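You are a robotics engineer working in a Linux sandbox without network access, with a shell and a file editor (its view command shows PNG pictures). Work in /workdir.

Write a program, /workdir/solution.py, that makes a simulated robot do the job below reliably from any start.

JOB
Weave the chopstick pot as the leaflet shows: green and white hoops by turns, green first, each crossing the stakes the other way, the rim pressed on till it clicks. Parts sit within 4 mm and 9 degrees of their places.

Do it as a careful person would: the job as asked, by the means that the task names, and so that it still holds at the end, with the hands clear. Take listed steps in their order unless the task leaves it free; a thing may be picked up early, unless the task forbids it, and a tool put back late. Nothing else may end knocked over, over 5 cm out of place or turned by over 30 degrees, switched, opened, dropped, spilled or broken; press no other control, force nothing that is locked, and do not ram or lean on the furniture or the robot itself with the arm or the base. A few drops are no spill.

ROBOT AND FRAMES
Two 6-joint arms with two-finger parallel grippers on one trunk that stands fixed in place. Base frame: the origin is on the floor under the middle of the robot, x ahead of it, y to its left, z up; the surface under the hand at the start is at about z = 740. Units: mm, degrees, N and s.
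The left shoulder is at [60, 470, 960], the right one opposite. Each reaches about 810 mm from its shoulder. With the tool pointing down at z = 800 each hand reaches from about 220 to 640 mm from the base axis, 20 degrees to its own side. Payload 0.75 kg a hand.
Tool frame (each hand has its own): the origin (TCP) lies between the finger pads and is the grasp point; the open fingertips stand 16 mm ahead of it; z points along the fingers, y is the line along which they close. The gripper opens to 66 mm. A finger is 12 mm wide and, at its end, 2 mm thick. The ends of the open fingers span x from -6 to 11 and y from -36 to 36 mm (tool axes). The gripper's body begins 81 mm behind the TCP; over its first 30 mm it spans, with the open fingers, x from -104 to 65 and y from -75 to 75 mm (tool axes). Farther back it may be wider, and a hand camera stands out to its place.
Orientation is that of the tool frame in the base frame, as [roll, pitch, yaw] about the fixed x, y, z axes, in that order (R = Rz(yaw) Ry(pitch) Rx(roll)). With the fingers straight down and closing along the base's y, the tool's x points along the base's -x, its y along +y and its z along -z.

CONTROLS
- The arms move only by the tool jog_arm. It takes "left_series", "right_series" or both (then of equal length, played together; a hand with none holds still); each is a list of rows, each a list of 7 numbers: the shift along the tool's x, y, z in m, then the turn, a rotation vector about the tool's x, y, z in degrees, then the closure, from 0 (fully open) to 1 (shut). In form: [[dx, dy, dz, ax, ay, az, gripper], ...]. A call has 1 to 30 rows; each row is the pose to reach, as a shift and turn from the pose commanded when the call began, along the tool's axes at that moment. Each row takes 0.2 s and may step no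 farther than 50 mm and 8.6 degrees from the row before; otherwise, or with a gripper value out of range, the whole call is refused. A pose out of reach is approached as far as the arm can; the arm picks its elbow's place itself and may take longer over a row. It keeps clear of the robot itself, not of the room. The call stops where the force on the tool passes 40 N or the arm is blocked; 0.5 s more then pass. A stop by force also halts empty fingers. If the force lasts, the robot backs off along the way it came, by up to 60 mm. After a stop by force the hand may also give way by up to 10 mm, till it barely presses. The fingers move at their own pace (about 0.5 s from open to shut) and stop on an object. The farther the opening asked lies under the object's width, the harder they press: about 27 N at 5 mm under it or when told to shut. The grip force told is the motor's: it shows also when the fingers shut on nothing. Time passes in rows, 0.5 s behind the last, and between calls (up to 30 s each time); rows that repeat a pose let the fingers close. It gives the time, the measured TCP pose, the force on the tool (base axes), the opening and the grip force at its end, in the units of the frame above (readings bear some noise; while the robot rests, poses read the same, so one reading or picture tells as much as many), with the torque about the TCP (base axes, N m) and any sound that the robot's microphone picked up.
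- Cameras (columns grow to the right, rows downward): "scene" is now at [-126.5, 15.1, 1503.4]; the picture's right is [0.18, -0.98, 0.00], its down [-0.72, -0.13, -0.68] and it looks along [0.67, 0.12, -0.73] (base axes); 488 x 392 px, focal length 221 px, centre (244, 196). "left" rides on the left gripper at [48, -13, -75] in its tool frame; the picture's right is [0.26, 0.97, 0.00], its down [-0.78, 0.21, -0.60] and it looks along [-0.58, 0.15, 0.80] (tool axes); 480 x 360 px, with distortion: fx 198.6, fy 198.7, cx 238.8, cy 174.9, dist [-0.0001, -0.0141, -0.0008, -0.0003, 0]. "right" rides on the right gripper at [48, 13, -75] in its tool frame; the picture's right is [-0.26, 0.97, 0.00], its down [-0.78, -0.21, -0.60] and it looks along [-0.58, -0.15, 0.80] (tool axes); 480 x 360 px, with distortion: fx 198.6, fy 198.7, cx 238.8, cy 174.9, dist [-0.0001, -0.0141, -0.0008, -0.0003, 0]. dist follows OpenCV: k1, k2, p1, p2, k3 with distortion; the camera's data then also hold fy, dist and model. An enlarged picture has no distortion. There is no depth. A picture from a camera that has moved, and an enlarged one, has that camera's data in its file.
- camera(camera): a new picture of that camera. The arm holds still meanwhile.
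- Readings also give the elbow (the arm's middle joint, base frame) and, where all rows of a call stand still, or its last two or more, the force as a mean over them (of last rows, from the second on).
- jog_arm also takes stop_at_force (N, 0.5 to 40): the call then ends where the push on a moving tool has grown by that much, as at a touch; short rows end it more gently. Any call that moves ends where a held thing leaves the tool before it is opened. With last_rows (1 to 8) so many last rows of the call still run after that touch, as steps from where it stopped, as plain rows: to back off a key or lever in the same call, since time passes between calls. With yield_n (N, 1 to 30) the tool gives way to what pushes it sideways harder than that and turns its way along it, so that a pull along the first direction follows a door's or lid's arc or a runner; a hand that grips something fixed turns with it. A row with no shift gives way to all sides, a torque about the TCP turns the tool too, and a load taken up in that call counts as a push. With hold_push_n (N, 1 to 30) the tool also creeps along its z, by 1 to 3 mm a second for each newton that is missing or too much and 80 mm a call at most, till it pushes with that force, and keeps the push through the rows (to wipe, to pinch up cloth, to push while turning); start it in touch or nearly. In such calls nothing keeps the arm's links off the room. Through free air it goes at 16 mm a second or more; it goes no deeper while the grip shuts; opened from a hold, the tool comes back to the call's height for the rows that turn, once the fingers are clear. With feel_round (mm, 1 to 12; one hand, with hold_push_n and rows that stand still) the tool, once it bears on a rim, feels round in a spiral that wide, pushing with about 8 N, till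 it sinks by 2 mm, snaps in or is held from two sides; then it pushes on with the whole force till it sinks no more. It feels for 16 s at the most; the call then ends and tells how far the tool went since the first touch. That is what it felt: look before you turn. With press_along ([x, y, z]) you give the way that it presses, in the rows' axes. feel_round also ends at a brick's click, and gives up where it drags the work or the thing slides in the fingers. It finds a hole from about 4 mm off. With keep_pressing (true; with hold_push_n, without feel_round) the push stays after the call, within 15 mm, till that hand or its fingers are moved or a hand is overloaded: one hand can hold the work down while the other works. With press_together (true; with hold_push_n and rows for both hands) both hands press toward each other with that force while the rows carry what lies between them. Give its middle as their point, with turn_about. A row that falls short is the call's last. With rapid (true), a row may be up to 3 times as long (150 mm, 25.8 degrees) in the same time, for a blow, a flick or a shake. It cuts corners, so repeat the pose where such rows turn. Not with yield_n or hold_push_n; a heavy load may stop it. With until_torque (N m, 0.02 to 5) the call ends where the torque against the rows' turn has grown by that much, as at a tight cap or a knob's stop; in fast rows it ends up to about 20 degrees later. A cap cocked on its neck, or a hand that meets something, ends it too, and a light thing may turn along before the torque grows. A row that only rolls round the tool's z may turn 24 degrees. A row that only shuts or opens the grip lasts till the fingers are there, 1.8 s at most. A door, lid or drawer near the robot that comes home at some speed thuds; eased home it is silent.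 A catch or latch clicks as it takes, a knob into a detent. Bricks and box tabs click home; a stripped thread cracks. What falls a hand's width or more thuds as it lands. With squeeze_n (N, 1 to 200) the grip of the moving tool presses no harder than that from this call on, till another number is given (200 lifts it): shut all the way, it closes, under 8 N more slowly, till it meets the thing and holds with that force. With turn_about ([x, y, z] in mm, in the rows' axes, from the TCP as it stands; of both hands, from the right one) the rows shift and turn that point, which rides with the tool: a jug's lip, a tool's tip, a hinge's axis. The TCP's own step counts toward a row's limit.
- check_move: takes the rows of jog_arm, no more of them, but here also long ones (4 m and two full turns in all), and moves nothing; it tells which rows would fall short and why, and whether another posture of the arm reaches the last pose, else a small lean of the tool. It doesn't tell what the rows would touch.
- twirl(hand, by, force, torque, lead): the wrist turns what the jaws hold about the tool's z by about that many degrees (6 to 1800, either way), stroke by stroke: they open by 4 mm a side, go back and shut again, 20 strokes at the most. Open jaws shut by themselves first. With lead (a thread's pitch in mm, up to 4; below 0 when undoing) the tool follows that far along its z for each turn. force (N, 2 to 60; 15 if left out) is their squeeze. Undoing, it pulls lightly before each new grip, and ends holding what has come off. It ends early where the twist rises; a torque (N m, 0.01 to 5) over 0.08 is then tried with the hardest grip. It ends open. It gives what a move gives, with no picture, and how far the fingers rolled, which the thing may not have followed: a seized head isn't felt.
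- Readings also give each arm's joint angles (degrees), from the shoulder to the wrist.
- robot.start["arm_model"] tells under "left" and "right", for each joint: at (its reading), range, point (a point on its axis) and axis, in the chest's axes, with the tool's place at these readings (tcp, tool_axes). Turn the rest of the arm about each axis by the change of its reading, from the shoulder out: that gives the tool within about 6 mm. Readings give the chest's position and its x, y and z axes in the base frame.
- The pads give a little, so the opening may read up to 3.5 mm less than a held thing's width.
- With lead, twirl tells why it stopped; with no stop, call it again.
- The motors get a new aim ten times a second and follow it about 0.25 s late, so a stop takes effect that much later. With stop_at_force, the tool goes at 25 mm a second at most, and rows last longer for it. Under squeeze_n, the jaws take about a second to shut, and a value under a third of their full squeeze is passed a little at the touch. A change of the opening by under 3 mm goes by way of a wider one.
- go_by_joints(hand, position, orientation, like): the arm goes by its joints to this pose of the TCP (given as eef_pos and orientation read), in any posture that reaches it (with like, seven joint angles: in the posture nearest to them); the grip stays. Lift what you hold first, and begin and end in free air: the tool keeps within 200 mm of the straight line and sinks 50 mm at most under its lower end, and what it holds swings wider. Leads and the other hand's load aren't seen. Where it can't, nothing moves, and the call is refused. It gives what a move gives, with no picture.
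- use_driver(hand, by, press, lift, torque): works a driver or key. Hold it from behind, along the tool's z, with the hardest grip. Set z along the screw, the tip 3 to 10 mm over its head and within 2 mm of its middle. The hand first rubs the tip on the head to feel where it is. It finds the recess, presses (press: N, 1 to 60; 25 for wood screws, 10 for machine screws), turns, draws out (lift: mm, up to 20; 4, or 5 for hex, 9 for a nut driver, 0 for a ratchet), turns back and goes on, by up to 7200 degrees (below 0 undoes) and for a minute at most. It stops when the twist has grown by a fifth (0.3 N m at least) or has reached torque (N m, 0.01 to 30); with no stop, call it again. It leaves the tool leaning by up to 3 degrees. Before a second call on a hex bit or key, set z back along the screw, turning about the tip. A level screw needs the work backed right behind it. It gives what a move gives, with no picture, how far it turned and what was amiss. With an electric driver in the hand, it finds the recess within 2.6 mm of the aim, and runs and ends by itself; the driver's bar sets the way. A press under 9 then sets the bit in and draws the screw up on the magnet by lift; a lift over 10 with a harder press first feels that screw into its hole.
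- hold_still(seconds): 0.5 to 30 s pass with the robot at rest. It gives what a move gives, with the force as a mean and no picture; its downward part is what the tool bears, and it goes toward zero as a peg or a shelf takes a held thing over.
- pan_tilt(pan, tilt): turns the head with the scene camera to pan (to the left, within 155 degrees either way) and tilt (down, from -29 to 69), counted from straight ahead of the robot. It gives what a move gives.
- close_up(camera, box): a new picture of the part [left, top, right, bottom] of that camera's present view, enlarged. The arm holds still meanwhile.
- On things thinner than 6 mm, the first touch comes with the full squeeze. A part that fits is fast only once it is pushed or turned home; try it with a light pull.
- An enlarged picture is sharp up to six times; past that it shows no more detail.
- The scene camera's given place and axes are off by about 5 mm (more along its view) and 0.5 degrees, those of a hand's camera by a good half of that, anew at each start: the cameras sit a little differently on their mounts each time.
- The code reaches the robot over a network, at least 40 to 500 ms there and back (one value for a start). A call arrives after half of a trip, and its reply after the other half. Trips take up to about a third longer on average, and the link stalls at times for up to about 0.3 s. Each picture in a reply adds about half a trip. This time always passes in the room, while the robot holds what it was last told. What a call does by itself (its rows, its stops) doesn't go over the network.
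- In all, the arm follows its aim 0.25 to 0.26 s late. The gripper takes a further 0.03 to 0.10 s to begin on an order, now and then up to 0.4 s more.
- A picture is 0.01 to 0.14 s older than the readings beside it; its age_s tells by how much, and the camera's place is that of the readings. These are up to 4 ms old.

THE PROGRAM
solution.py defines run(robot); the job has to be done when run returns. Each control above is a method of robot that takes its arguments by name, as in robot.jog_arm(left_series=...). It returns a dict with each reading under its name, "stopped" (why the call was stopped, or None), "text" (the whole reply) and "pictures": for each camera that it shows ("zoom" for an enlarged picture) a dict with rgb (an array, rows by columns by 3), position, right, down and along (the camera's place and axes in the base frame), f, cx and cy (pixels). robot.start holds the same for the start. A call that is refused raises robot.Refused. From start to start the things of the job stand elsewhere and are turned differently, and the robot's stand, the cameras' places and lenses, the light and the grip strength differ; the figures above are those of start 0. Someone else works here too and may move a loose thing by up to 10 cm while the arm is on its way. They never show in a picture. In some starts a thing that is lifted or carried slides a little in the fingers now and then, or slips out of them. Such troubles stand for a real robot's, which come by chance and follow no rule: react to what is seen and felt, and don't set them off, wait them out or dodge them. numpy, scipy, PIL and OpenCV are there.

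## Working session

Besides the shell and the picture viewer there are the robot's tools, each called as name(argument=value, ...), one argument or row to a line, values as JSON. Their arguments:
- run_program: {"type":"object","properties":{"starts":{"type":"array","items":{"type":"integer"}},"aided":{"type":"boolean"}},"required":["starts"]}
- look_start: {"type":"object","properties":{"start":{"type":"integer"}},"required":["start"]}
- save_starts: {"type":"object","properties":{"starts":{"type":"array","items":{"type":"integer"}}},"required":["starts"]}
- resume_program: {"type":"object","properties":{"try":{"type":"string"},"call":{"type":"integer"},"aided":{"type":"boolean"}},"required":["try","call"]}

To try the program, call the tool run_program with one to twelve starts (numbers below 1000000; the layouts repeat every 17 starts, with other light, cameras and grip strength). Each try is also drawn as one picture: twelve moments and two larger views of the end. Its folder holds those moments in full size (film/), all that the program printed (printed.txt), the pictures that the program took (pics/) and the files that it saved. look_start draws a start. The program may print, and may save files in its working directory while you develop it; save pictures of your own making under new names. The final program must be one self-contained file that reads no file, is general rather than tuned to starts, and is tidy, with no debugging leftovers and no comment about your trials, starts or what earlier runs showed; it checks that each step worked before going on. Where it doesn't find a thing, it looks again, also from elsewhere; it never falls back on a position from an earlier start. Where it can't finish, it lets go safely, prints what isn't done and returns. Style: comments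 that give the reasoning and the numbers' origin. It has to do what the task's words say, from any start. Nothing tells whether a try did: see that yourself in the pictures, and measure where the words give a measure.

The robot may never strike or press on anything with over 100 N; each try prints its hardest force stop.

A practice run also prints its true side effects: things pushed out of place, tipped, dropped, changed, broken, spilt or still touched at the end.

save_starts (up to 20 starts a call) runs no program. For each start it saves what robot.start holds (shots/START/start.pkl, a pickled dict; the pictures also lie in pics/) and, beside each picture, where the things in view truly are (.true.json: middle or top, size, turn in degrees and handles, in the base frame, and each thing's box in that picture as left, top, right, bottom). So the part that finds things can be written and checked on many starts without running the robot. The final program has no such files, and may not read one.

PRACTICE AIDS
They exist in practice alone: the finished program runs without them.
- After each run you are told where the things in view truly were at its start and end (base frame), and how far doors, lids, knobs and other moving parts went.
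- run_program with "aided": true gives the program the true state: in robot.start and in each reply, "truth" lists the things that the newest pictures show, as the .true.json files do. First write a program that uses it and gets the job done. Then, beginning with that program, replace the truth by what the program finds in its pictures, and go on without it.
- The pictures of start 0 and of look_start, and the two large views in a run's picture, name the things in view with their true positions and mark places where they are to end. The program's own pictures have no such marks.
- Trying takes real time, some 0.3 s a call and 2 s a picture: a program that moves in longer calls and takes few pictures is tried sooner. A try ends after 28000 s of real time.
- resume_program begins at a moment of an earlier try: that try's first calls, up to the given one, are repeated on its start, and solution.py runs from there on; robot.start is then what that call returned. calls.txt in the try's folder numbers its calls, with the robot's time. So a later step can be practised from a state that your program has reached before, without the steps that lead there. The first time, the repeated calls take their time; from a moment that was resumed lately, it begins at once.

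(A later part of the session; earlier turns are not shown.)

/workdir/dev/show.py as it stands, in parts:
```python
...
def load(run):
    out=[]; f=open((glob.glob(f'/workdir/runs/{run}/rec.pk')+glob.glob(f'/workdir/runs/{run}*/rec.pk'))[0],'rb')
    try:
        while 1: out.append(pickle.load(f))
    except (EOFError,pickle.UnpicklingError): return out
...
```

```bash
cd /workdir && cat dev/dbg.py dev/rec.py dev/tail.py && cat dev/show.py && cat dev/plan_test.py && python3 -c "
import pickle; print(pickle.load(open('dev/rims.pkl','rb')))" && ls runs | tail -30
```

```text
import time, json, pickle
np.set_printoptions(precision=2, suppress=True, linewidth=200)
def draw(v,marks,k=2,col=(0,255,255),im=None):
    if im is None: im=cv2.resize(v.rgb,None,fx=k,fy=k,interpolation=cv2.INTER_CUBIC)
    if len(marks)==0: return im
    uv=v.pixel(marks[:,:3])
    for u,ok in zip(uv,v.shows(uv)):
        if np.isfinite(u).all() and abs(u).max()<5000: cv2.circle(im,tuple(int(a) for a in ((u+.5)*k-.5)*16),14,col if ok else (255,0,255),-1,cv2.LINE_AA,4)
    return im
def save(im,f='/tmp/m.png'): cv2.imwrite(f,np.ascontiguousarray(im[...,::-1]))
def tile(ims,cols):
    ims=list(ims); h=max(i.shape[0] for i in ims); w=max(i.shape[1] for i in ims)
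    ims=[np.pad(i,((0,h-i.shape[0]),(0,w-i.shape[1]),(0,0))) for i in ims]; ims+=[ims[0]*0]*(-len(ims)%cols)
    return np.vstack([np.hstack(ims[i:i+cols]) for i in range(0,len(ims),cols)])
import os, traceback
REC=[]; TRUTH=[None]; CALLS=[0]; NOW=[0.]; STOP_AFTER=None; RESUME=None
_LOG=open('log.txt','w')
def log(*a):
    print('%4d %5.0f'%(CALLS[0],NOW[0]),*[round(float(x),2) if isinstance(x,(float,np.floating)) else x for x in a],file=_LOG,flush=True)
_RECF=open('rec.pk','wb')
def rec(tag,v=None,**k):
    d=dict(tag=tag,call=CALLS[0],**k)
    if v is not None and TRUTH[0] is not None: d['truth']=TRUTH[0]
    if 'thing' in d: d['kind']=type(d['thing']).__name__; t=d.pop('thing'); d['state']=dict(pose=t.pose,filled=getattr(t,'filled',None),rings=[type(r).__name__ for r in getattr(t,'rings',[])])
    if v is not None: d.update(png=cv2.imencode('.png',v.rgb)[1],f=v.f,centre=v.centre,pose=v.pose,q=v.q,tool=v.tool,hidden=cv2.imencode('.png',v.hidden)[1])
    pickle.dump(d,_RECF); _RECF.flush()
def note(arm):
    r=arm.reply; extra={k:v for k,v in r.items() if 'sound' in k or 'hear' in k}
    lines=[l for l in r['text'].split('\n') if not l.startswith(('left_','right_','time_s','chest','head pan','left joints','right joints'))]
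    if r['stopped'] or lines or extra: log('  !!',arm.name,r['stopped'],lines,extra)
class Counted:
    def __init__(s,robot): s._r=robot; s.start=robot.start; s.Refused=robot.Refused
    def __getattr__(s,n):
        f=getattr(s._r,n)
        def g(**k):
            r=f(**k); CALLS[0]+=1; TRUTH[0]=r.get('truth',TRUTH[0]); NOW[0]=r.get('time_s',NOW[0]); return r
        return g
def _pack(x,seen):
    if type(x).__name__=='Counted': return ('robot',)
    if type(x).__name__ in ('Job','Arm','Pot','Rack','Green','White','Rim','Stake'):
        if id(x) in seen: return ('ref',id(x))
        seen.add(id(x)); return ('obj',id(x),type(x).__name__,{k:_pack(v,seen) for k,v in x.__dict__.items() if k!='reply'})
    if type(x) in (list,tuple): return ('seq',type(x).__name__,[_pack(v,seen) for v in x])
    return ('val',x)
def _unpack(p,robot,objs):
    if p[0]=='robot': return robot
    if p[0]=='ref': return objs[p[1]]
    if p[0]=='obj':
        o=objs[p[1]]=object.__new__(globals()[p[2]])
        for k,v in p[3].items(): setattr(o,k,_unpack(v,robot,objs))
        return o
    if p[0]=='seq': return {'list':list,'tuple':tuple}[p[1]](_unpack(v,robot,objs) for v in p[2])
    return p[1]
class Enough(Exception): pass
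def checkpoint(job):
    os.makedirs('cp',exist_ok=True); pickle.dump(_pack(job,set()),open('cp/%d.pkl'%CALLS[0],'wb')); log('--- step')
    if TRUTH[0] is not None: pickle.dump(dict(tag='truth',call=CALLS[0],truth=TRUTH[0]),_RECF); _RECF.flush()
    if STOP_AFTER and STOP_AFTER(job): raise Enough
def make(robot):
    robot=Counted(robot)
    if robot.start['time_s']<1: return Job(robot)
    def when(r): return float([l for l in open('/workdir/runs/%s/calls.txt'%r[0]) if l.split()[0]==str(r[1])][0].split()[1])
    r=min(RESUME,key=lambda r:abs(when(r)-robot.start['time_s']))
    CALLS[0]=r[1]; job=_unpack(pickle.load(open('/workdir/runs/%s/cp/%d.pkl'%r,'rb')),robot,{})
    for arm in job.arms: arm.reply=robot.start; arm.__dict__.setdefault('heard',''); arm.__dict__.setdefault('skew',np.zeros(6)); arm.__dict__.setdefault('settled',False)
    fresh=Job.__new__(Job); Arm_=globals()['Arm']; globals()['Arm']=lambda *a:None; fresh.__init__(None); globals()['Arm']=Arm_
    for k,v in fresh.__dict__.items(): job.__dict__.setdefault(k,v)
    log('resumed',r)
    return job
_run=run
def run(robot):
    try: _run(robot)
    except Enough: pass
    except Exception: log(traceback.format_exc()); print(traceback.format_exc()[-600:])
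    print('calls',CALLS[0],'time',NOW[0])
import sys,glob
def log(*a): pass
def rec(*a,**k): pass
def note(*a): pass
for f in ('a_geom','b_view','c_arm','d_parts','e_job'): exec(open(f'/workdir/src/{f}.py').read())
exec(open('/workdir/dev/dbg.py').read())
def load(run):
    out=[]; f=open((glob.glob(f'/workdir/runs/{run}/rec.pk')+glob.glob(f'/workdir/runs/{run}*/rec.pk'))[0],'rb')
    try:
        while 1: out.append(pickle.load(f))
    except (EOFError,pickle.UnpicklingError): return out
def mk(d):
    R=d['pose'][:3,:3]; rgb=d['rgb'] if 'rgb' in d else cv2.imdecode(d['png'],-1)
    v=View(dict(rgb=rgb,f=d['f'],cx=d['centre'][0]+.5,cy=d['centre'][1]+.5,position=d['pose'][:3,3],right=R[:,0],down=R[:,1],along=R[:,2]))
    v.hidden=cv2.imdecode(d['hidden'],-1) if 'png' in d else np.unpackbits(d['hidden'])[:v.hidden.size].reshape(v.hidden.shape).copy(); v.q=d.get('q'); v.tool=d.get('tool'); return v
def thing_of(d):
    K=globals()[d['kind']]; t=K()
    if 'state' in d:
        t.pose=d['state']['pose']
        if d['state']['filled'] is not None: t.filled=d['state']['filled']
        if K is Pot: t.rings=[globals()[r]() for r in d['state']['rings']]
    return t
def label(im,t): cv2.putText(im,str(t),(4,16),0,.5,(255,255,0),1,cv2.LINE_AA); return im
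def pic(d,k=1,marks=True):
    v=mk(d); im=cv2.resize(v.rgb,None,fx=k,fy=k,interpolation=cv2.INTER_CUBIC); T=d.get('T')
    if marks and T is not None:
        if 'm' in d: draw(v,moved(T,d['m']),k,im=im)
        elif d.get('kind')=='Stake': draw(v,moved(T,Stake.shape.outline(T,v)[::2]),k,im=im)
        elif 'kind' in d:
            for vv,mo,_ in thing_of(d).model(v,T): draw(vv,moved(T,mo(T,vv)),k,im=im)
    return label(im,'%s %s %s %.2f'%(d['call'],d['tag'],d.get('kind',''),d.get('share',0)))
if __name__=='__main__' and len(sys.argv)>2:
    R=load(sys.argv[1]); sel=eval('lambda d,c,t,k:'+sys.argv[2]); a=sys.argv[3:]+[None]*3
    ds=[d for d in R if sel(d,d['call'],d['tag'],d.get('kind'))]; print(len(ds))
    save(tile([pic(d,float(a[1] or 1),a[2]!='0') for d in ds[:16]],int(a[0] or 4)))
exec(open('/workdir/dev/show.py').read().split("if __name__")[0])
import pickle
sys.path.insert(0,'/workdir/dev'); from layouts import things
class Fake: pass
def setup(s,seed=0):
    rng=np.random.default_rng(seed+s*100); r=Fake(); r.start=pickle.load(open(f'/workdir/shots/{s}/start.pkl','rb'))
    J=Job(r); th=things(s); st=np.array([t['centre'] for t in th if 'stake' in t['name']])
    f=[t for t in th if 'foot' in t['name']][0]; J.pot.pose=level(f['centre'],766,f['yaw']+rng.uniform(0,45))
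    J.rack.pose=level(st.mean(0),770,heading(st[-1]-st[0]))
    hs=sorted([t for t in th if 'hoop' in t['name']],key=lambda t:-t['centre'][1])
    for i,t in enumerate(hs):
        h=(Green if i<4 else White)(); h.pose=level(t['centre'],h.top,rng.uniform(0,90)); J.rings.append(h)
    mid=np.mean([t['centre'][:2] for t in hs[4:]],0)
    for K in (White,Rim):
        while 1:
            p=mid+rng.uniform([-20,-200],[200,100])
            if all(t.room(p)>62 for t in J.things) and norm(p-J.right.shoulder[:2])<640: break
        h=K(); h.pose=level(p,h.top,rng.uniform(0,90)); J.rings.append(h)
    J.chart(); return J
def simulate(s,seed=0):
    t0=time.time(); J=setup(s,seed); out=[]; L=J.left
    def take_ring(ring,arm,G,hold,ferrying=False):
        J.rings.remove(ring); lean='%d/%d'%(round(180-tilt(hold)),round(180-tilt(G)))
        if ferrying:
            c,T=J.best_place(arm,ring,hold); ring.pose=T; J.rings.append(ring); out.append(f'{ring.name[0]}{arm.name[0].upper()}{lean}>{L.distance(T):.0f}')
        else:
            n=len(J.pot.rings); c=min(J.strain(arm,J.pot.pose@level((0,0),143,t)@inv(hold),10,J.solids(J.pot),lift=25) for t in range(45*n,45*n+360,max(ring.period,30)))
            J.pot.rings.append(ring); out.append(f'[{ring.name[0]}{lean}]' if c<40 else f'[{ring.name[0]}{lean}:{c:.0f}]')
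    J.take_ring=take_ring
    try:
        while L.distance(J.pot.pose)>NEAR_ENOUGH:
            t=time.time(); goal,T,bl=J.plan_drag(); J.corridor=J.pot.pose[:2,3].copy(),goal
            if bl: J.take_ring(*cheapest(J.ferries(bl[0]),'move')); continue
            out.append(f'drag{norm(goal-J.pot.pose[:2,3]):.0f}/{180-tilt(T):.0f}({time.time()-t:.1f}s)'); J.pot.pose[:2,3]=goal; J.corridor=None
        out.append('pot%.0f'%L.distance(J.pot.pose))
        while J.rack.filled:
            k,G,o=J.best_stake(); c,j,turn=J.best_slot(inv(G),o); J.rack.filled.remove(k); J.pot.filled.add(j)
            out.append(f'{j}'+('w' if o>10 else '')+(f'/{180-tilt(G):.0f}' if tilt(G)<179 else ''))
        for i in range(30):
            if len(J.pot.rings)==9: break
            J.take_next_ring()
    except Trouble as e: out.append('FAIL '+str(e))
    print(s,' '.join(out).replace('0/0',''),'%.0fs'%(time.time()-t0),flush=True)
if __name__=='__main__':
    for s in (eval(sys.argv[1]) if len(sys.argv)>1 else range(17)): simulate(s,int(sys.argv[2]) if len(sys.argv)>2 else 0)
{0: array([575.,   8.]), 1: array([584., -56.]), 2: array([578., -96.]), 3: array([530.,  12.]), 4: array([488., -66.]), 5: array([597., -41.]), 6: array([ 549., -110.]), 7: array([556.,  15.]), 8: array([495., -26.]), 9: array([596., -88.]), 10: array([539.,  19.]), 11: array([668., -62.]), 12: array([598., -85.]), 13: array([ 575., -148.]), 14: array([ 546., -114.]), 15: array([490., -48.]), 16: array([570.,  20.])}
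018_start3
019_start3
019_start5
020_start14
020_start3
020_start5
020_start8
021_start1
021_start10
021_start11
021_start12
021_start13
021_start16
021_start2
021_start4
021_start5
021_start6
021_start8
021_start9
022_start0
022_start11
022_start14
022_start15
022_start16
022_start3
022_start5
022_start7
022_start8
022_start9
023_start0
```

View /workdir/start0/pics/000_scene.png

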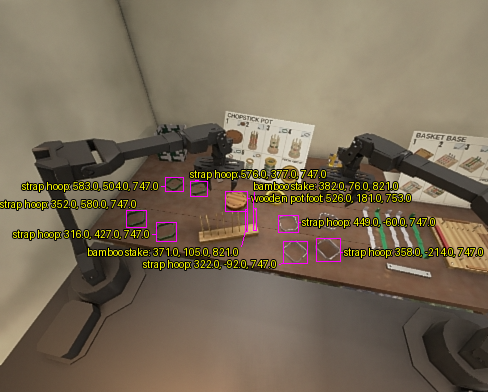

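```bash
cd /workdir && for d in runs/022_*; do echo "== $d"; grep -E "TROUBLE|Traceback" $d/log.txt | cut -c1-150 | head -8; tail -2 $d/printed.txt | cut -c1-150; done
```

```text
== runs/022_start0
  67   176 TROUBLE found no rack
 109   280 TROUBLE found no rack
 151   385 TROUBLE found no rack
 193   493 TROUBLE found no rack
 235   601 TROUBLE found no rack
 277   710 TROUBLE found no rack
Not done: 8 stakes and 8 hoops are missing, and the rim is not pressed on.
calls 280 time 716.2
== runs/022_start11
  68   180 TROUBLE found no rack
 110   286 TROUBLE found no rack
 152   393 TROUBLE found no rack
 194   503 TROUBLE found no rack
 236   613 TROUBLE found no rack
 278   724 TROUBLE found no rack
Not done: 8 stakes and 8 hoops are missing, and the rim is not pressed on.
calls 281 time 730.3
== runs/022_start14
  68   201 TROUBLE found no rack
 110   321 TROUBLE found no rack
 152   440 TROUBLE found no rack
 194   560 TROUBLE found no rack
 236   682 TROUBLE found no rack
 278   802 TROUBLE found no rack
Not done: 8 stakes and 8 hoops are missing, and the rim is not pressed on.
calls 281 time 809.9
== runs/022_start15
 330   594 TROUBLE the green hoop is not where it was
 590  1104 TROUBLE the white hoop does not go over the stakes
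The pot is woven, and its rim has clicked.
calls 832 time 1562.8
== runs/022_start16
  67   180 TROUBLE found no rack
 109   285 TROUBLE found no rack
 151   391 TROUBLE found no rack
 193   500 TROUBLE found no rack
 235   606 TROUBLE found no rack
 277   716 TROUBLE found no rack
Not done: 8 stakes and 8 hoops are missing, and the rim is not pressed on.
calls 280 time 722.7
== runs/022_start3
 473  1037 TROUBLE the white hoop is not where it was
 637  1413 TROUBLE the fingers missed the rim
 639  1422 TROUBLE no way to take a rim
 647  1436 TROUBLE no way to take a rim
 655  1449 TROUBLE no way to take a rim
 663  1463 TROUBLE no way to take a rim
 671  1477 TROUBLE no way to take a rim
Not done: 0 stakes and 0 hoops are missing, and the rim is not pressed on.
calls 674 time 1485.1
== runs/022_start5
 664  1361 TROUBLE the white hoop is not where it was
 698  1430 TROUBLE no way to take a rim
 707  1448 TROUBLE no way to take a rim
 715  1460 TROUBLE no way to take a rim
 723  1473 TROUBLE no way to take a rim
 731  1485 TROUBLE no way to take a rim
 739  1497 TROUBLE no way to take a rim
Not done: 0 stakes and 0 hoops are missing, and the rim is not pressed on.
calls 742 time 1504.7
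== runs/022_start7
 627  1314 TROUBLE no way to take a rim
 636  1333 TROUBLE no way to take a rim
 644  1345 TROUBLE no way to take a rim
 652  1357 TROUBLE no way to take a rim
 660  1369 TROUBLE no way to take a rim
 668  1381 TROUBLE no way to take a rim
Not done: 0 stakes and 0 hoops are missing, and the rim is not pressed on.
calls 671 time 1389.1
== runs/022_start8
 614  1246 TROUBLE the foot is not where it was
 650  1324 TROUBLE the foot is not where it was
 762  1561 TROUBLE the rim is not seen in the fingers
 772  1579 TROUBLE the rim is not where it was
 780  1597 TROUBLE the rim is nowhere near its old place
 821  1678 TROUBLE the foot is not where it was
 842  1720 TROUBLE the fingers missed the rim
 856  1747 TROUBLE the foot is not where it was
Not done: 0 stakes and 0 hoops are missing, and the rim is not pressed on.
calls 864 time 1773.1
== runs/022_start9
  69   184 TROUBLE found no rack
 111   291 TROUBLE found no rack
 153   398 TROUBLE found no rack
 195   506 TROUBLE found no rack
 237   615 TROUBLE found no rack
 279   727 TROUBLE found no rack
Not done: 8 stakes and 8 hoops are missing, and the rim is not pressed on.
calls 282 time 733.4
```

```bash
cd /workdir && awk '/take rim/{f=1} f' runs/022_start15/log.txt | grep -v "trim" | cut -c1-170 | head -70
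```

```text
 725  1366 take rim right True lean 0.0 [42.47 65.82 47.4   0.17 68.1  50.77]
 729  1377     see right rim [503.7  -51.02 756.04  -2.06  -0.72   4.46] moved [32.91  9.46  6.99 -1.98 -0.9   0.37] 0.93 [-0.32  0.5   0.73 -0.65 -2.86 -1.91]
 731  1380     see right rim [503.88 -50.74 753.95   0.33  -0.16   4.69] moved [ 0.99  0.37 -5.63  2.47  0.59  0.25] 0.85 [-0.22 -0.15  1.33 -0.77 -2.88 -1.76]
 736  1390   at [ 1.03  1.61 -0.79  0.09  0.2  -0.06]
 739  1394     held rim [-1.24 -0.77 -1.74  3.06  0.06  2.95] 0.93 11.8
 739  1394 --- step
 739  1394 lay down [270.   -20.   754.     0.     0.    77.91]
 743  1405   down [-0.62 -0.27 -1.78 -0.11 -0.22  0.16] [-4.2 -8.3  5.4]
 746  1408     see right rim [269.62 -18.87 753.65   0.96  -0.72  78.2 ] moved [ 2.65  0.2  -0.18  0.35 -1.51  0.35] 0.97 [-0.12 -0.5   1.74 -0.94 -2.73 -1.58]
 746  1408 --- step
 746  1408 take rim left False lean 0.0 [-61.81  60.44  58.4    3.65  62.21 -12.5 ]
 750  1421     see left rim [248.03 -26.97 754.74   1.08   0.15  78.6 ] moved [-11.94  22.02   5.76   0.57   0.81   0.12] 0.94 [-0.98  1.23 -1.09 -3.16 -0.04  1.29]
 752  1424     see left rim [245.64 -26.74 753.66   0.13   1.26  79.01] moved [-1.55  0.81 -3.82  0.13  1.54  0.1 ] 0.87 [-1.14  0.57 -0.41 -2.9   0.01  0.71]
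 754  1428   at [-1.13 -0.3  -1.71 -0.03 -0.2   0.1 ]
 757  1431     held rim [ 0.77  0.89  0.08 -0.25 -0.03 -2.94] 0.93 12.1
 757  1431 --- step
 757  1431 weave 8 rim 420 [-40.24  37.13  69.34   2.67  73.72 -10.8 ] side [  3.04 -37.98   7.21]
 759  1437     see left foot [389.93 129.44 765.92  -0.17   0.02  36.02] moved [ 1.78  2.13 -2.16 -0.42 -0.03  0.27] 0.5 [-1.16  0.2  -0.16 -3.15 -0.01  1.16]
 761  1439     held rim [ 0.36  0.51 -0.82 -0.79  1.35 -1.22] 0.85 12.1
 762  1439     see left foot [389.75 129.99 766.1   -0.34  -0.01  36.71] moved [ 0.1  -0.16  0.81 -0.32  0.03  0.62] 0.49 [-1.17  0.28 -0.16 -3.11  0.07  1.07]
 764  1444     see left foot [390.38 129.89 765.95  -0.19   0.08  36.24] moved [ 0.1   0.32 -0.67  0.31  0.09 -0.49] 0.49 [-1.17  0.22 -0.16 -3.08 -0.03  1.05]
 764  1444      poised [0.67 0.62] 15.01
 764  1444    poised [-0.46 -1.38 15.   -1.27  1.17  0.41]
 765  1447    down [ 0.26 -0.34 -4.08  0.05 -0.27  0.43] [-4.8  3.   1.4]
 766  1447     see left foot [389.41 128.18 768.14  -1.55  -0.02  36.03] moved [-0.33 -0.42  0.12 -1.02  0.13  0.14] 0.54 [-1.17 -0.11 -0.01 -3.32 -0.09  1.47]
 767  1447     held rim [ 0.04 -0.02 -0.15  0.64  0.18  5.78] 0.87 12.1
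 767  1447    seen [-1.37 -1.37 -4.72  1.03 -1.07  6.06] -5.69 -3.74
 767  1447    deep [-1.37 -1.37 -4.72  1.03 -1.07  6.06] [-4.8  3.   1.4]
 772  1456 --- step
 774  1459   rim [-1.72  0.15 -2.3   0.79  2.46 -4.08] 0.74
 776  1464   touch [-0.78 -0.03  1.48  0.02 -0.33  0.22] [ 2.4 -1.9  7.6] 
 777  1466   press 8 1 [-0.6   0.03  1.94  0.22 -0.24  0.12] [-1.3 -0.7 10.8] 
 780  1469   rim [-2.67 -0.73 -0.4  -0.36 -0.41  4.  ] 0.79
 782  1474   touch [-0.63 -0.61  3.19 -0.11 -0.21  0.04] [ 6.2 -6.5  7.8] 
 783  1476   press 8 -1 [-0.85 -0.81  3.87 -0.02 -0.31  0.03] [-0.4 -0.6 11.6] 
 784  1478   !! left None ['heard: snap'] {'heard': 'snap'}
 786  1479   rim [-4.78  2.35 -1.42 -1.11  2.08  3.41] 0.7
 788  1483   touch [-0.25 -0.77  0.38 -0.07 -0.3   0.15] [ 3.7 -2.4  9.6] snap
 789  1486   press 14 1 [-0.19 -0.97  0.66  0.03 -0.41  0.14] [10.3 -9.9 20.6] snap
 792  1489   rim [-5.61  1.8   0.44 -0.8   0.42 -0.  ] 0.78
 794  1493   touch [-0.04 -0.26  1.21  0.   -0.1  -0.01] [ 3.8 -2.1  7.6] snap
 795  1495   press 14 -1 [ 0.23 -0.54  2.39  0.1   0.01 -0.11] [-2.   3.5 13.9] snap
 798  1498   rim [-4.89  1.56 -2.3  -0.23  3.07 -4.03] 0.8
 800  1503   touch [-0.2   0.15 -0.32  0.02 -0.52  0.13] [ 2.2 -1.8 11.4] snap
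 801  1505   press 22 1 [ 0.18  0.18 -0.08  0.32 -0.73  0.11] [-0.1  0.6 21.7] snap
 804  1508   rim [-5.46  1.55  0.27 -0.94  0.61  0.  ] 0.75
 806  1512   touch [-1.04 -0.09  2.14  0.01  0.09  0.11] [ 7.7 -7.  11.3] snap
 807  1514   press 22 -1 [-0.94 -0.23  2.48  0.31  0.08  0.1 ] [ 4.7 -3.8 24.1] snap
 810  1518   rim [-5.12  1.83 -2.15 -0.2   2.93  4.22] 0.73
 815  1529   touch [-0.51 -0.32 -0.45 -0.06 -0.2   0.06] [ 4.2 -3.7 13. ] snap
 816  1531   !! left stopped in row 7 (left hand): the force on the tool passed its limit at 40 N (the readings are from after the stop); the commanded pose is now the me
 816  1531   press 30 1 [-0.18 -0.53 -0.39  0.14 -0.2  -0.14] [-3.3  3.7  0.1] snap
 817  1532   !! left None ['stops so far: 1, the hardest at 40 N'] {}
 818  1534   !! left None ['stops so far: 1, the hardest at 40 N'] {}
 819  1534   rim [-5.56  1.8   0.2  -0.8   0.76 -0.  ] 0.78
 820  1536   !! left None ['stops so far: 1, the hardest at 40 N'] {}
 821  1539   !! left None ['stops so far: 1, the hardest at 40 N'] {}
 822  1541   !! left None ['stops so far: 1, the hardest at 40 N'] {}
 823  1543   !! left None ['stops so far: 1, the hardest at 40 N'] {}
 823  1543   touch [-1.07 -0.4   1.97  0.   -0.09 -0.11] [ 3.6 -3.   8.9] snap
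 824  1545   !! left None ['stops so far: 1, the hardest at 40 N'] {}
 824  1545   press 30 -1 [-0.95 -0.68  2.33  0.2  -0.09 -0.31] [ 5.2 -1.1 28.3] snap
 825  1547   !! left None ['stops so far: 1, the hardest at 40 N'] {}
 826  1552   !! left None ['stops so far: 1, the hardest at 40 N'] {}
 828  1555   !! left None ['stops so far: 1, the hardest at 40 N'] {}
 830  1557   !! left None ['stops so far: 1, the hardest at 40 N'] {}
 831  1558 rise left [ 0.03  0.29  0.63 -0.27 -0.14  0.23]
 832  1563   !! left None ['stops so far: 1, the hardest at 40 N'] {}
```

```bash
cd /workdir && grep -h "!!" runs/02[0-2]_*/log.txt | grep -v "stops so far" | sed 's/^ *[0-9]* *[0-9]* *//' | sed 's/row [0-9]*/row N/' | cut -c1-260 | sort | uniq -c | sort -rn | head -20; awk '/take rim/{f=1} f' runs/022_start8/log.txt | grep -v "trim" | cut -c1-190 | head -60
```

```text
     36 !! left None ['heard: thud'] {'heard': 'thud'}
      1 !! left stopped in row N (left hand): the held thing left the tool; the commanded pose is now the measured one ['stopped in row 4 (left hand): the held thing left the tool; the commanded pose is now the measured one'] {}
      1 !! left stopped in row N (left hand): the held thing left the tool; the commanded pose is now the measured one ['stopped in row 1 (left hand): the held thing left the tool; the commanded pose is now the measured one'] {}
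      1 !! left None ['left hand out of reach, approached as far as the arm can: row N (row 6: joint 2 at its end (1 is at the shoulder); short by 11.0 mm and 2.0 degrees)'] {}
      1 !! left None ['left hand out of reach, approached as far as the arm can: row N (row 3: joint 2 at its end (1 is at the shoulder); short by 6.0 mm and 0.0 degrees)'] {}
      1 !! left None ['heard: snap'] {'heard': 'snap'}
      1 !! left None ["left hand out of reach, approached as far as the arm can: row N (row 4: the arm would meet the robot's body; short by 6.0 mm and 0.0 degrees)"] {}
 728  1488 take rim right True lean 22.0 [43.53 64.71 53.21 -6.87 38.8  16.21]
 731  1498     see right rim [488.34 -27.74 753.26   1.38  -0.66   3.95] moved [-1.89  1.58 -7.63  1.49 -0.72 -0.33] 0.96 [-0.29 -0.13  1.34  1.61  0.87 -4.34]
 733  1500     see right rim [488.7  -29.68 753.76   1.68  -1.07   4.42] moved [ 0.09 -0.5  -0.63  0.46 -0.27  0.11] 0.75 [-0.39 -0.4   1.61  1.56  0.83 -4.81]
 735  1505   at [-0.91 -0.03 -0.45  0.09 -0.22  0.14]
 738  1508     held rim [-3.01 -1.39 -0.91 -1.49  0.78 -0.03] 0.91 12.5
 738  1508 --- step
 738  1508 lay down [240.   -35.   754.     0.     0.    57.87]
 742  1521   down [-0.53  0.63 -0.26  0.15  0.01 -0.2 ] [-1.3 -1.2  4.4]
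 745  1524     see right rim [235.88 -35.09 753.86   0.38  -0.48  57.12] moved [ 1.63  1.51 -0.33 -0.01 -1.08 -0.39] 0.9 [ 0.05 -0.35  1.47  1.38  0.55 -2.84]
 745  1524 --- step
 745  1524 take rim left False lean 0.0 [-65.64  66.43  47.09   3.46  65.79  20.36]
 750  1539     see left rim [224.39 -44.33 754.27   1.17   0.9   57.24] moved [-12.01   4.87   6.47   1.15   1.09   0.07] 0.97 [-1.98  0.65 -0.36 -2.37  0.82  3.62]
 752  1542     see left rim [223.01 -41.86 754.12  -0.96   0.8   57.7 ] moved [-0.23  1.99 -0.99 -1.97  1.08  0.26] 0.84 [-1.9   0.43 -0.08 -2.29  0.96  3.48]
 755  1549   at [ 0.01  0.33  0.39  0.18 -0.16 -0.11]
 757  1552   !! left stopped in row 4 (left hand): the held thing left the tool; the commanded pose is now the measured one ['stopped in row 4 (left hand): the held thing left the tool; the 
 758  1552     held rim [  3.72   3.59 -17.43  -1.24  -2.69  -4.24] 0.89 0.0
 758  1552 --- step
 758  1552 weave 8 rim 450 [-36.5   30.97  75.54   0.17  70.45  -2.96] side [  8.02 -39.25  26.82]
 760  1558     see left foot [380.85 161.96 766.01  -0.14  -0.07  21.06] moved [-1.56  2.4   0.21 -0.61  0.81  2.5 ] 0.53 [-1.73 -0.39  0.61 -2.46  0.87  3.78]
 762  1561     held rim [  3.22   0.    -3.46   5.4  -16.81  -4.56] 0.16 0.0
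 762  1561 TROUBLE the rim is not seen in the fingers
 762  1561 --- step
 764  1567 rise left [-0.02  0.39  0.37  0.04 -0.15 -0.02]
 764  1567 --- step
 764  1567 lay down [360.   355.   754.     0.     0.   124.75]
 768  1575   down [-0.3   0.45 -0.48 -0.23 -0.33  0.07] [ 2.4 -1.2  6.3]
 772  1579 TROUBLE the rim is not where it was
 772  1579 --- step
 774  1586 rise left [ 0.02  0.11  0.54  0.12 -0.47 -0.  ]
 774  1586 --- step
 780  1597 TROUBLE the rim is nowhere near its old place
 780  1597 --- step
 782  1600 rise left [-0.02  0.12  0.69  0.09 -0.63 -0.13]
 782  1600 --- step
 787  1612     see right rim [232.95 -29.12 774.17  -3.29  -1.81  -0.39] moved False 0.95 [ 0.   -0.04  1.24  1.4   0.36 -3.17]
 787  1612 --- step
 787  1612 take rim left False lean 0.0 [-65.47  64.48  51.33   2.53  63.39  19.19]
 791  1623     see left rim [224.95 -41.34 753.95   0.39   1.18  -0.  ] moved [ -7.29 -10.36   6.16   0.03   1.24   0.24] 0.93 [-1.99  0.7  -0.4  -2.32  0.82  3.53]
 793  1626     see left rim [223.93 -41.15 754.03   0.04   0.73   0.32] moved [-1.47  0.15 -1.23 -0.27 -0.38  0.24] 0.9 [-1.96  0.49 -0.27 -2.29  0.79  3.48]
 796  1633   at [-1.49  0.04 -1.23 -0.13 -0.19 -0.14]
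 799  1636     held rim [ 0.27  2.78 -0.28 -0.92 -0.62  0.19] 0.94 12.5
 799  1636 --- step
 799  1636 weave 8 rim 420 [-36.88  28.86  82.49   1.18  67.97 -32.78] side [  4.28 -37.73   8.05]
 801  1645     see left foot [380.38 161.05 765.92  -0.12  -0.17  22.16] moved [-0.15  0.07 -1.71  0.25 -0.15  1.33] 0.54 [-1.7  -0.61  0.65 -2.62  0.87  4.09]
 803  1647     held rim [-0.41 -0.25 -1.53  1.78  0.43  0.2 ] 0.91 12.4
 804  1647     see left foot [380.69 160.32 765.83  -0.04  -0.13  21.49] moved [-0.45 -0.25 -0.05  0.15  0.11 -0.7 ] 0.54 [-1.72 -0.6   0.63 -2.58  0.77  4.02]
 806  1652     see left foot [380.54 161.33 766.09  -0.19  -0.05  20.35] moved [ 0.05  0.1   1.19 -0.34  0.11 -1.26] 0.62 [-1.73 -0.48  0.62 -2.47  0.85  3.85]
 806  1652      poised [-1.24  0.12] 15.55
 810  1661     see left foot [380.41 161.02 765.94  -0.16  -0.03  20.73] moved [-0.48 -0.3  -0.43  0.05  0.05  0.33] 0.66 [-1.72 -0.53  0.64 -2.44  0.84  3.8 ]
 810  1661      poised [0.41 0.37] 16.9
 810  1661    poised [-0.36 -1.39 16.89 -1.98  1.14 -0.21]
 811  1664    down [ 1.29 -0.04 -4.37  0.37 -0.25 -0.31] [-4.7  3.4  1.8]
 812  1664     see left foot [369.45 168.14 765.97  -1.02  -1.69  21.5 ] moved [ 0.1  -0.11  3.95 -2.75 -2.94  1.32] 0.69 [-1.52 -0.25  1.   -2.94  2.34  4.74]
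 813  1664     held rim [ 0.02 -0.19 -0.11  0.16  0.32 -0.04] 0.94 12.4
 813  1664    seen [-0.99 -9.22 -8.87  4.42 -0.85 -1.67] -11.77 -5.9
 815  1669     held rim [ 0.41  0.48 -0.82 -2.36  1.98 -1.11] 0.88 12.4
 817  1669     see left foot [369.71 170.43 767.3   -2.1   -0.95  22.18] moved [ 1.23  3.64  8.3  -1.46  0.87  0.87] 0.47 [-1.82  1.06  0.46 -2.7   2.09  4.52]
 821  1678 TROUBLE the foot is not where it was
 821  1678 --- step
 823  1685 rise left [ 0.    0.02  1.14  0.03 -0.52 -0.07]
```

```bash
cd /workdir && grep -E "drag|touch" runs/02[12]_*/log.txt | cut -c1-170 | grep -v "snap" | head -40; cat dev/layouts.py; python3 dev/layouts.py 2>/dev/null | head -30
```

```text
runs/021_start1/log.txt:  37   112 drag [437.07  29.55] [405. 115.] lean 0.0 []
runs/021_start1/log.txt:  46   140   touch [ 0.05 -1.76  1.07 -0.24  0.01  0.2 ] [ 13.1 -13.1  12.8]
runs/021_start1/log.txt:  47   144   dragged [-2.89 -2.65  0.61 -0.26 -0.41  0.17] [ 12.4 -16.    3.2]
runs/021_start10/log.txt:  58   148 drag [507.06 177.84] [480. 190.] lean 0.0 []
runs/021_start10/log.txt:  65   169   touch [ 0.9   1.17  1.22 -0.3   0.11 -0.32] [-8.9  6.1 11.1]
runs/021_start10/log.txt:  66   171   dragged [-0.84  1.48  0.78 -0.17 -0.29 -0.33] [17.2 -9.2  3.6]
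runs/021_start11/log.txt:  36   101 drag [659.95 123.88] [570. 340.] lean 35.0 ['green hoop']
runs/021_start11/log.txt:  59   170 drag [658.6  125.08] [525. 220.] lean 35.0 ['green hoop']
runs/021_start11/log.txt:  78   220 drag [658.6  125.08] [525. 220.] lean 35.0 []
runs/021_start11/log.txt:  85   244   touch [-2.01 -0.09 -1.81  0.07 -0.45  0.33] [ 8.8 -6.1 12.5]
runs/021_start11/log.txt:  86   249   dragged [-3.18 -0.21 -1.25  0.2  -0.74  0.52] [10.7 -8.9 -2.2]
runs/021_start11/log.txt:  90   260 drag [532.21 220.26] [495. 235.] lean 0.0 ['green hoop']
runs/021_start11/log.txt: 109   303 drag [532.21 220.26] [495. 235.] lean 0.0 []
runs/021_start11/log.txt: 115   319   touch [ 0.07  0.15  0.97 -0.11 -0.34  0.04] [-1.9  0.6 10.3]
runs/021_start11/log.txt: 116   321   dragged [-2.    1.71  0.82 -0.14 -0.98 -0.45] [16.3 -8.1  3.8]
runs/021_start12/log.txt:  38    99 drag [563.18  72.94] [450. 160.] lean 20.0 []
runs/021_start12/log.txt:  46   123   touch [-1.17 -0.06 -1.03 -0.29 -0.45  0.08] [-0.3 -1.  11.3]
runs/021_start12/log.txt:  47   128   dragged [-2.88  1.62 -1.06 -0.63 -1.37 -0.33] [14.5 -9.7  1.5]
runs/021_start13/log.txt:  37   100 drag [462.78  -0.47] [375.  85.] lean 15.0 []
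runs/021_start13/log.txt:  46   124   touch [-2.42  0.26  0.24 -0.2  -0.58  0.38] [ 13.2 -11.2  15. ]
runs/021_start13/log.txt:  47   128   dragged [-4.32  0.54  0.11 -0.6  -1.14  0.35] [ 10.3 -11.7   0.2]
runs/021_start2/log.txt:  37   106 drag [447.03  66.76] [360.  70.] lean 35.0 []
runs/021_start2/log.txt:  53   154 drag [388.65  38.73] [360.  70.] lean 0.0 []
runs/021_start2/log.txt:  60   175   touch [-0.95  0.01  1.09 -0.24  0.1  -0.16] [-1.1  1.9  8.9]
runs/021_start2/log.txt:  61   177   dragged [-3.27  1.53  0.57 -0.37  0.04 -0.51] [ 11.9 -15.6   2.1]
runs/021_start5/log.txt:  37   105 drag [590.68 128.62] [525. 295.] lean 20.0 ['green hoop']
runs/021_start5/log.txt:  56   153 drag [590.68 128.62] [525. 295.] lean 20.0 []
runs/021_start5/log.txt:  63   174   touch [-0.05 -0.11 -1.25  0.32 -0.24  0.14] [ 0.7 -1.1 13. ]
runs/021_start5/log.txt:  64   180   dragged [-3.86 -0.86  0.05  0.23 -0.68  0.43] [14.5 -5.3  0. ]
runs/021_start6/log.txt:  41   114 drag [553.55 156.17] [510. 280.] lean 0.0 []
runs/021_start6/log.txt:  49   136   touch [-1.07  1.02  0.83 -0.23 -0.19 -0.04] [12.  -6.8 14. ]
runs/021_start6/log.txt:  50   141   dragged [-4.23 -2.26  0.58  0.07 -0.51  0.27] [16.5 -9.7  2.8]
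runs/021_start9/log.txt:  38   107 drag [554.9   41.26] [450. 160.] lean 20.0 ['green hoop']
runs/021_start9/log.txt:  61   169 drag [555.11  40.04] [450. 160.] lean 20.0 ['green hoop']
runs/021_start9/log.txt:  78   211 drag [555.11  40.04] [450. 160.] lean 20.0 []
runs/021_start9/log.txt:  86   233   touch [-2.54 -1.6  -0.26 -0.09 -0.33 -0.19] [-2.4  3.6 11.9]
runs/021_start9/log.txt:  87   238   dragged [-6.27 -2.32  0.2  -0.06 -1.05 -0.36] [ 12.7 -11.9  -0.5]
runs/022_start15/log.txt: 776  1464   touch [-0.78 -0.03  1.48  0.02 -0.33  0.22] [ 2.4 -1.9  7.6] 
runs/022_start15/log.txt: 782  1474   touch [-0.63 -0.61  3.19 -0.11 -0.21  0.04] [ 6.2 -6.5  7.8] 
runs/022_start5/log.txt:  49   141 drag [589.58 123.05] [525. 280.] lean 20.0 ['green hoop']
import json,glob,numpy as np,cv2
def things(s):
    th=[]
    for f in sorted(glob.glob(f'/workdir/shots/{s}/pics/*.true.json')):
        for t in json.load(open(f))['things']:
            if not any(u['name']==t['name'] and np.linalg.norm(np.subtract(u['centre'],t['centre']))<5 for u in th): th.append(t)
    return th
if __name__=='__main__':
    ims=[]
    for s in range(17):
        th=things(s); L=np.array([60,470]); R=np.array([60,-470])
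        im=np.full((270,480,3),255,np.uint8); k=.33
        P=lambda c:(int(270-c[1]*k),int(265-c[0]*k))
        for sh in (L,R):
            for r in (500,600): cv2.circle(im,P(sh),int(r*k),(200,200,200),1)
        d=lambda c:(int(np.linalg.norm(c[:2]-L)),int(np.linalg.norm(c[:2]-R)))
        st=[np.array(t['centre']) for t in th if 'stake' in t['name']]
        print(s,[ (t['name'][:12],t['centre'][:2],d(np.array(t['centre']))) for t in th if 'stake' not in t['name'] and 'hoop' not in t['name']],'stakes',len(st),min(d(c)[0] for c in st) if st else 0,max(d(c)[0] for c in st) if st else 0,'hoops',sorted(d(np.array(t['centre'])) for t in th if 'hoop' in t['name']))
        for t in th:
            c=t['centre']
            if 'stake' in t['name']: cv2.circle(im,P(c),2,(0,120,200),-1)
            elif 'hoop' in t['name']: cv2.circle(im,P(c),int(42*k),(0,160,0),1)
            elif 'foot' in t['name']: cv2.circle(im,P(c),int(50*k),(0,80,160),-1)
            else: cv2.circle(im,P(c),int(46*k),(0,200,230),2)
        cv2.putText(im,str(s),(5,20),0,.6,(0,0,0)); cv2.rectangle(im,(0,0),(479,269),(0,0,0)); ims.append(im)
    ims+=[ims[0]*0]*3
    cv2.imwrite('/tmp/m.png',np.vstack([np.hstack(ims[i:i+4]) for i in range(0,20,4)]))
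0 [('wooden pot f', [526.0, 181.0], (548, 800))] stakes 8 327 508 hoops [(259, 932), (312, 1089), (524, 991), (524, 1105), (620, 459), (657, 565), (746, 392)]
1 [('wooden pot f', [438.0, 22.0], (586, 620))] stakes 8 361 526 hoops [(307, 1008), (317, 834), (441, 970), (674, 785), (681, 415), (738, 509), (841, 406)]
2 [('wooden pot f', [452.0, 68.0], (561, 665))] stakes 8 321 474 hoops [(276, 932), (381, 971), (438, 763), (537, 933), (615, 444), (738, 495), (802, 288)]
3 [('wooden pot f', [465.0, 210.0], (481, 791))] stakes 8 367 464 hoops [(235, 839), (250, 973), (403, 923), (524, 1161), (564, 485), (627, 548), (675, 367)]
4 [('wooden pot f', [371.0, 114.0], (472, 661))] stakes 8 383 565 hoops [(213, 906), (314, 748), (473, 961), (486, 848), (589, 519), (657, 357), (798, 239)]
5 [('wooden pot f', [582.0, 120.0], (628, 787))] stakes 8 469 599 hoops [(274, 917), (348, 808), (433, 1061), (483, 960), (537, 537), (700, 524), (810, 327)]
6 [('wooden pot f', [551.0, 144.0], (589, 786))] stakes 8 416 575 hoops [(246, 882), (331, 755), (404, 981), (479, 719), (659, 516), (668, 377), (815, 257)]
7 [('wooden pot f', [431.0, 101.0], (523, 680))] stakes 8 315 444 hoops [(283, 1005), (421, 782), (501, 1019), (514, 887), (629, 589), (708, 464), (808, 332)]
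8 [('wooden pot f', [404.0, 167.0], (458, 723))] stakes 8 252 392 hoops [(193, 920), (256, 1128), (357, 1062), (363, 879), (510, 510), (553, 583), (706, 318)]
9 [('wooden pot f', [559.0, 46.0], (654, 717))] stakes 8 452 628 hoops [(337, 789), (345, 986), (512, 807), (557, 987), (708, 568), (739, 406), (847, 330)]
10 [('wooden pot f', [509.0, 175.0], (537, 785))] stakes 8 384 486 hoops [(245, 846), (251, 977), (416, 916), (438, 1053), (650, 420), (659, 551), (786, 311)]
11 [('wooden pot f', [655.0, 114.0], (693, 833))] stakes 8 458 640 hoops [(342, 899), (410, 762), (521, 804), (533, 957), (697, 601), (773, 515), (840, 378)]
12 [('wooden pot f', [547.0, 52.0], (641, 713))] stakes 8 393 586 hoops [(281, 987), (327, 849), (449, 1033), (564, 848), (647, 442), (695, 576), (807, 345)]
13 [('wooden pot f', [475.0, 9.0], (620, 633))] stakes 8 385 561 hoops [(250, 915), (316, 743), (388, 974), (478, 827), (663, 402), (729, 494), (827, 285)]
14 [('wooden pot f', [454.0, 93.0], (545, 687))] stakes 8 364 535 hoops [(291, 804), (301, 980), (433, 942), (452, 818), (626, 406), (700, 498), (772, 350)]
15 [('wooden pot f', [409.0, 137.0], (482, 700))] stakes 8 265 438 hoops [(171, 940), (209, 821), (306, 1024), (329, 862), (531, 471), (634, 493), (810, 286)]
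16 [('wooden pot f', [489.0, 231.0], (491, 821))] stakes 8 263 360 hoops [(242, 982), (362, 886), (375, 1079), (500, 992), (513, 533), (555, 686), (685, 426)]
```

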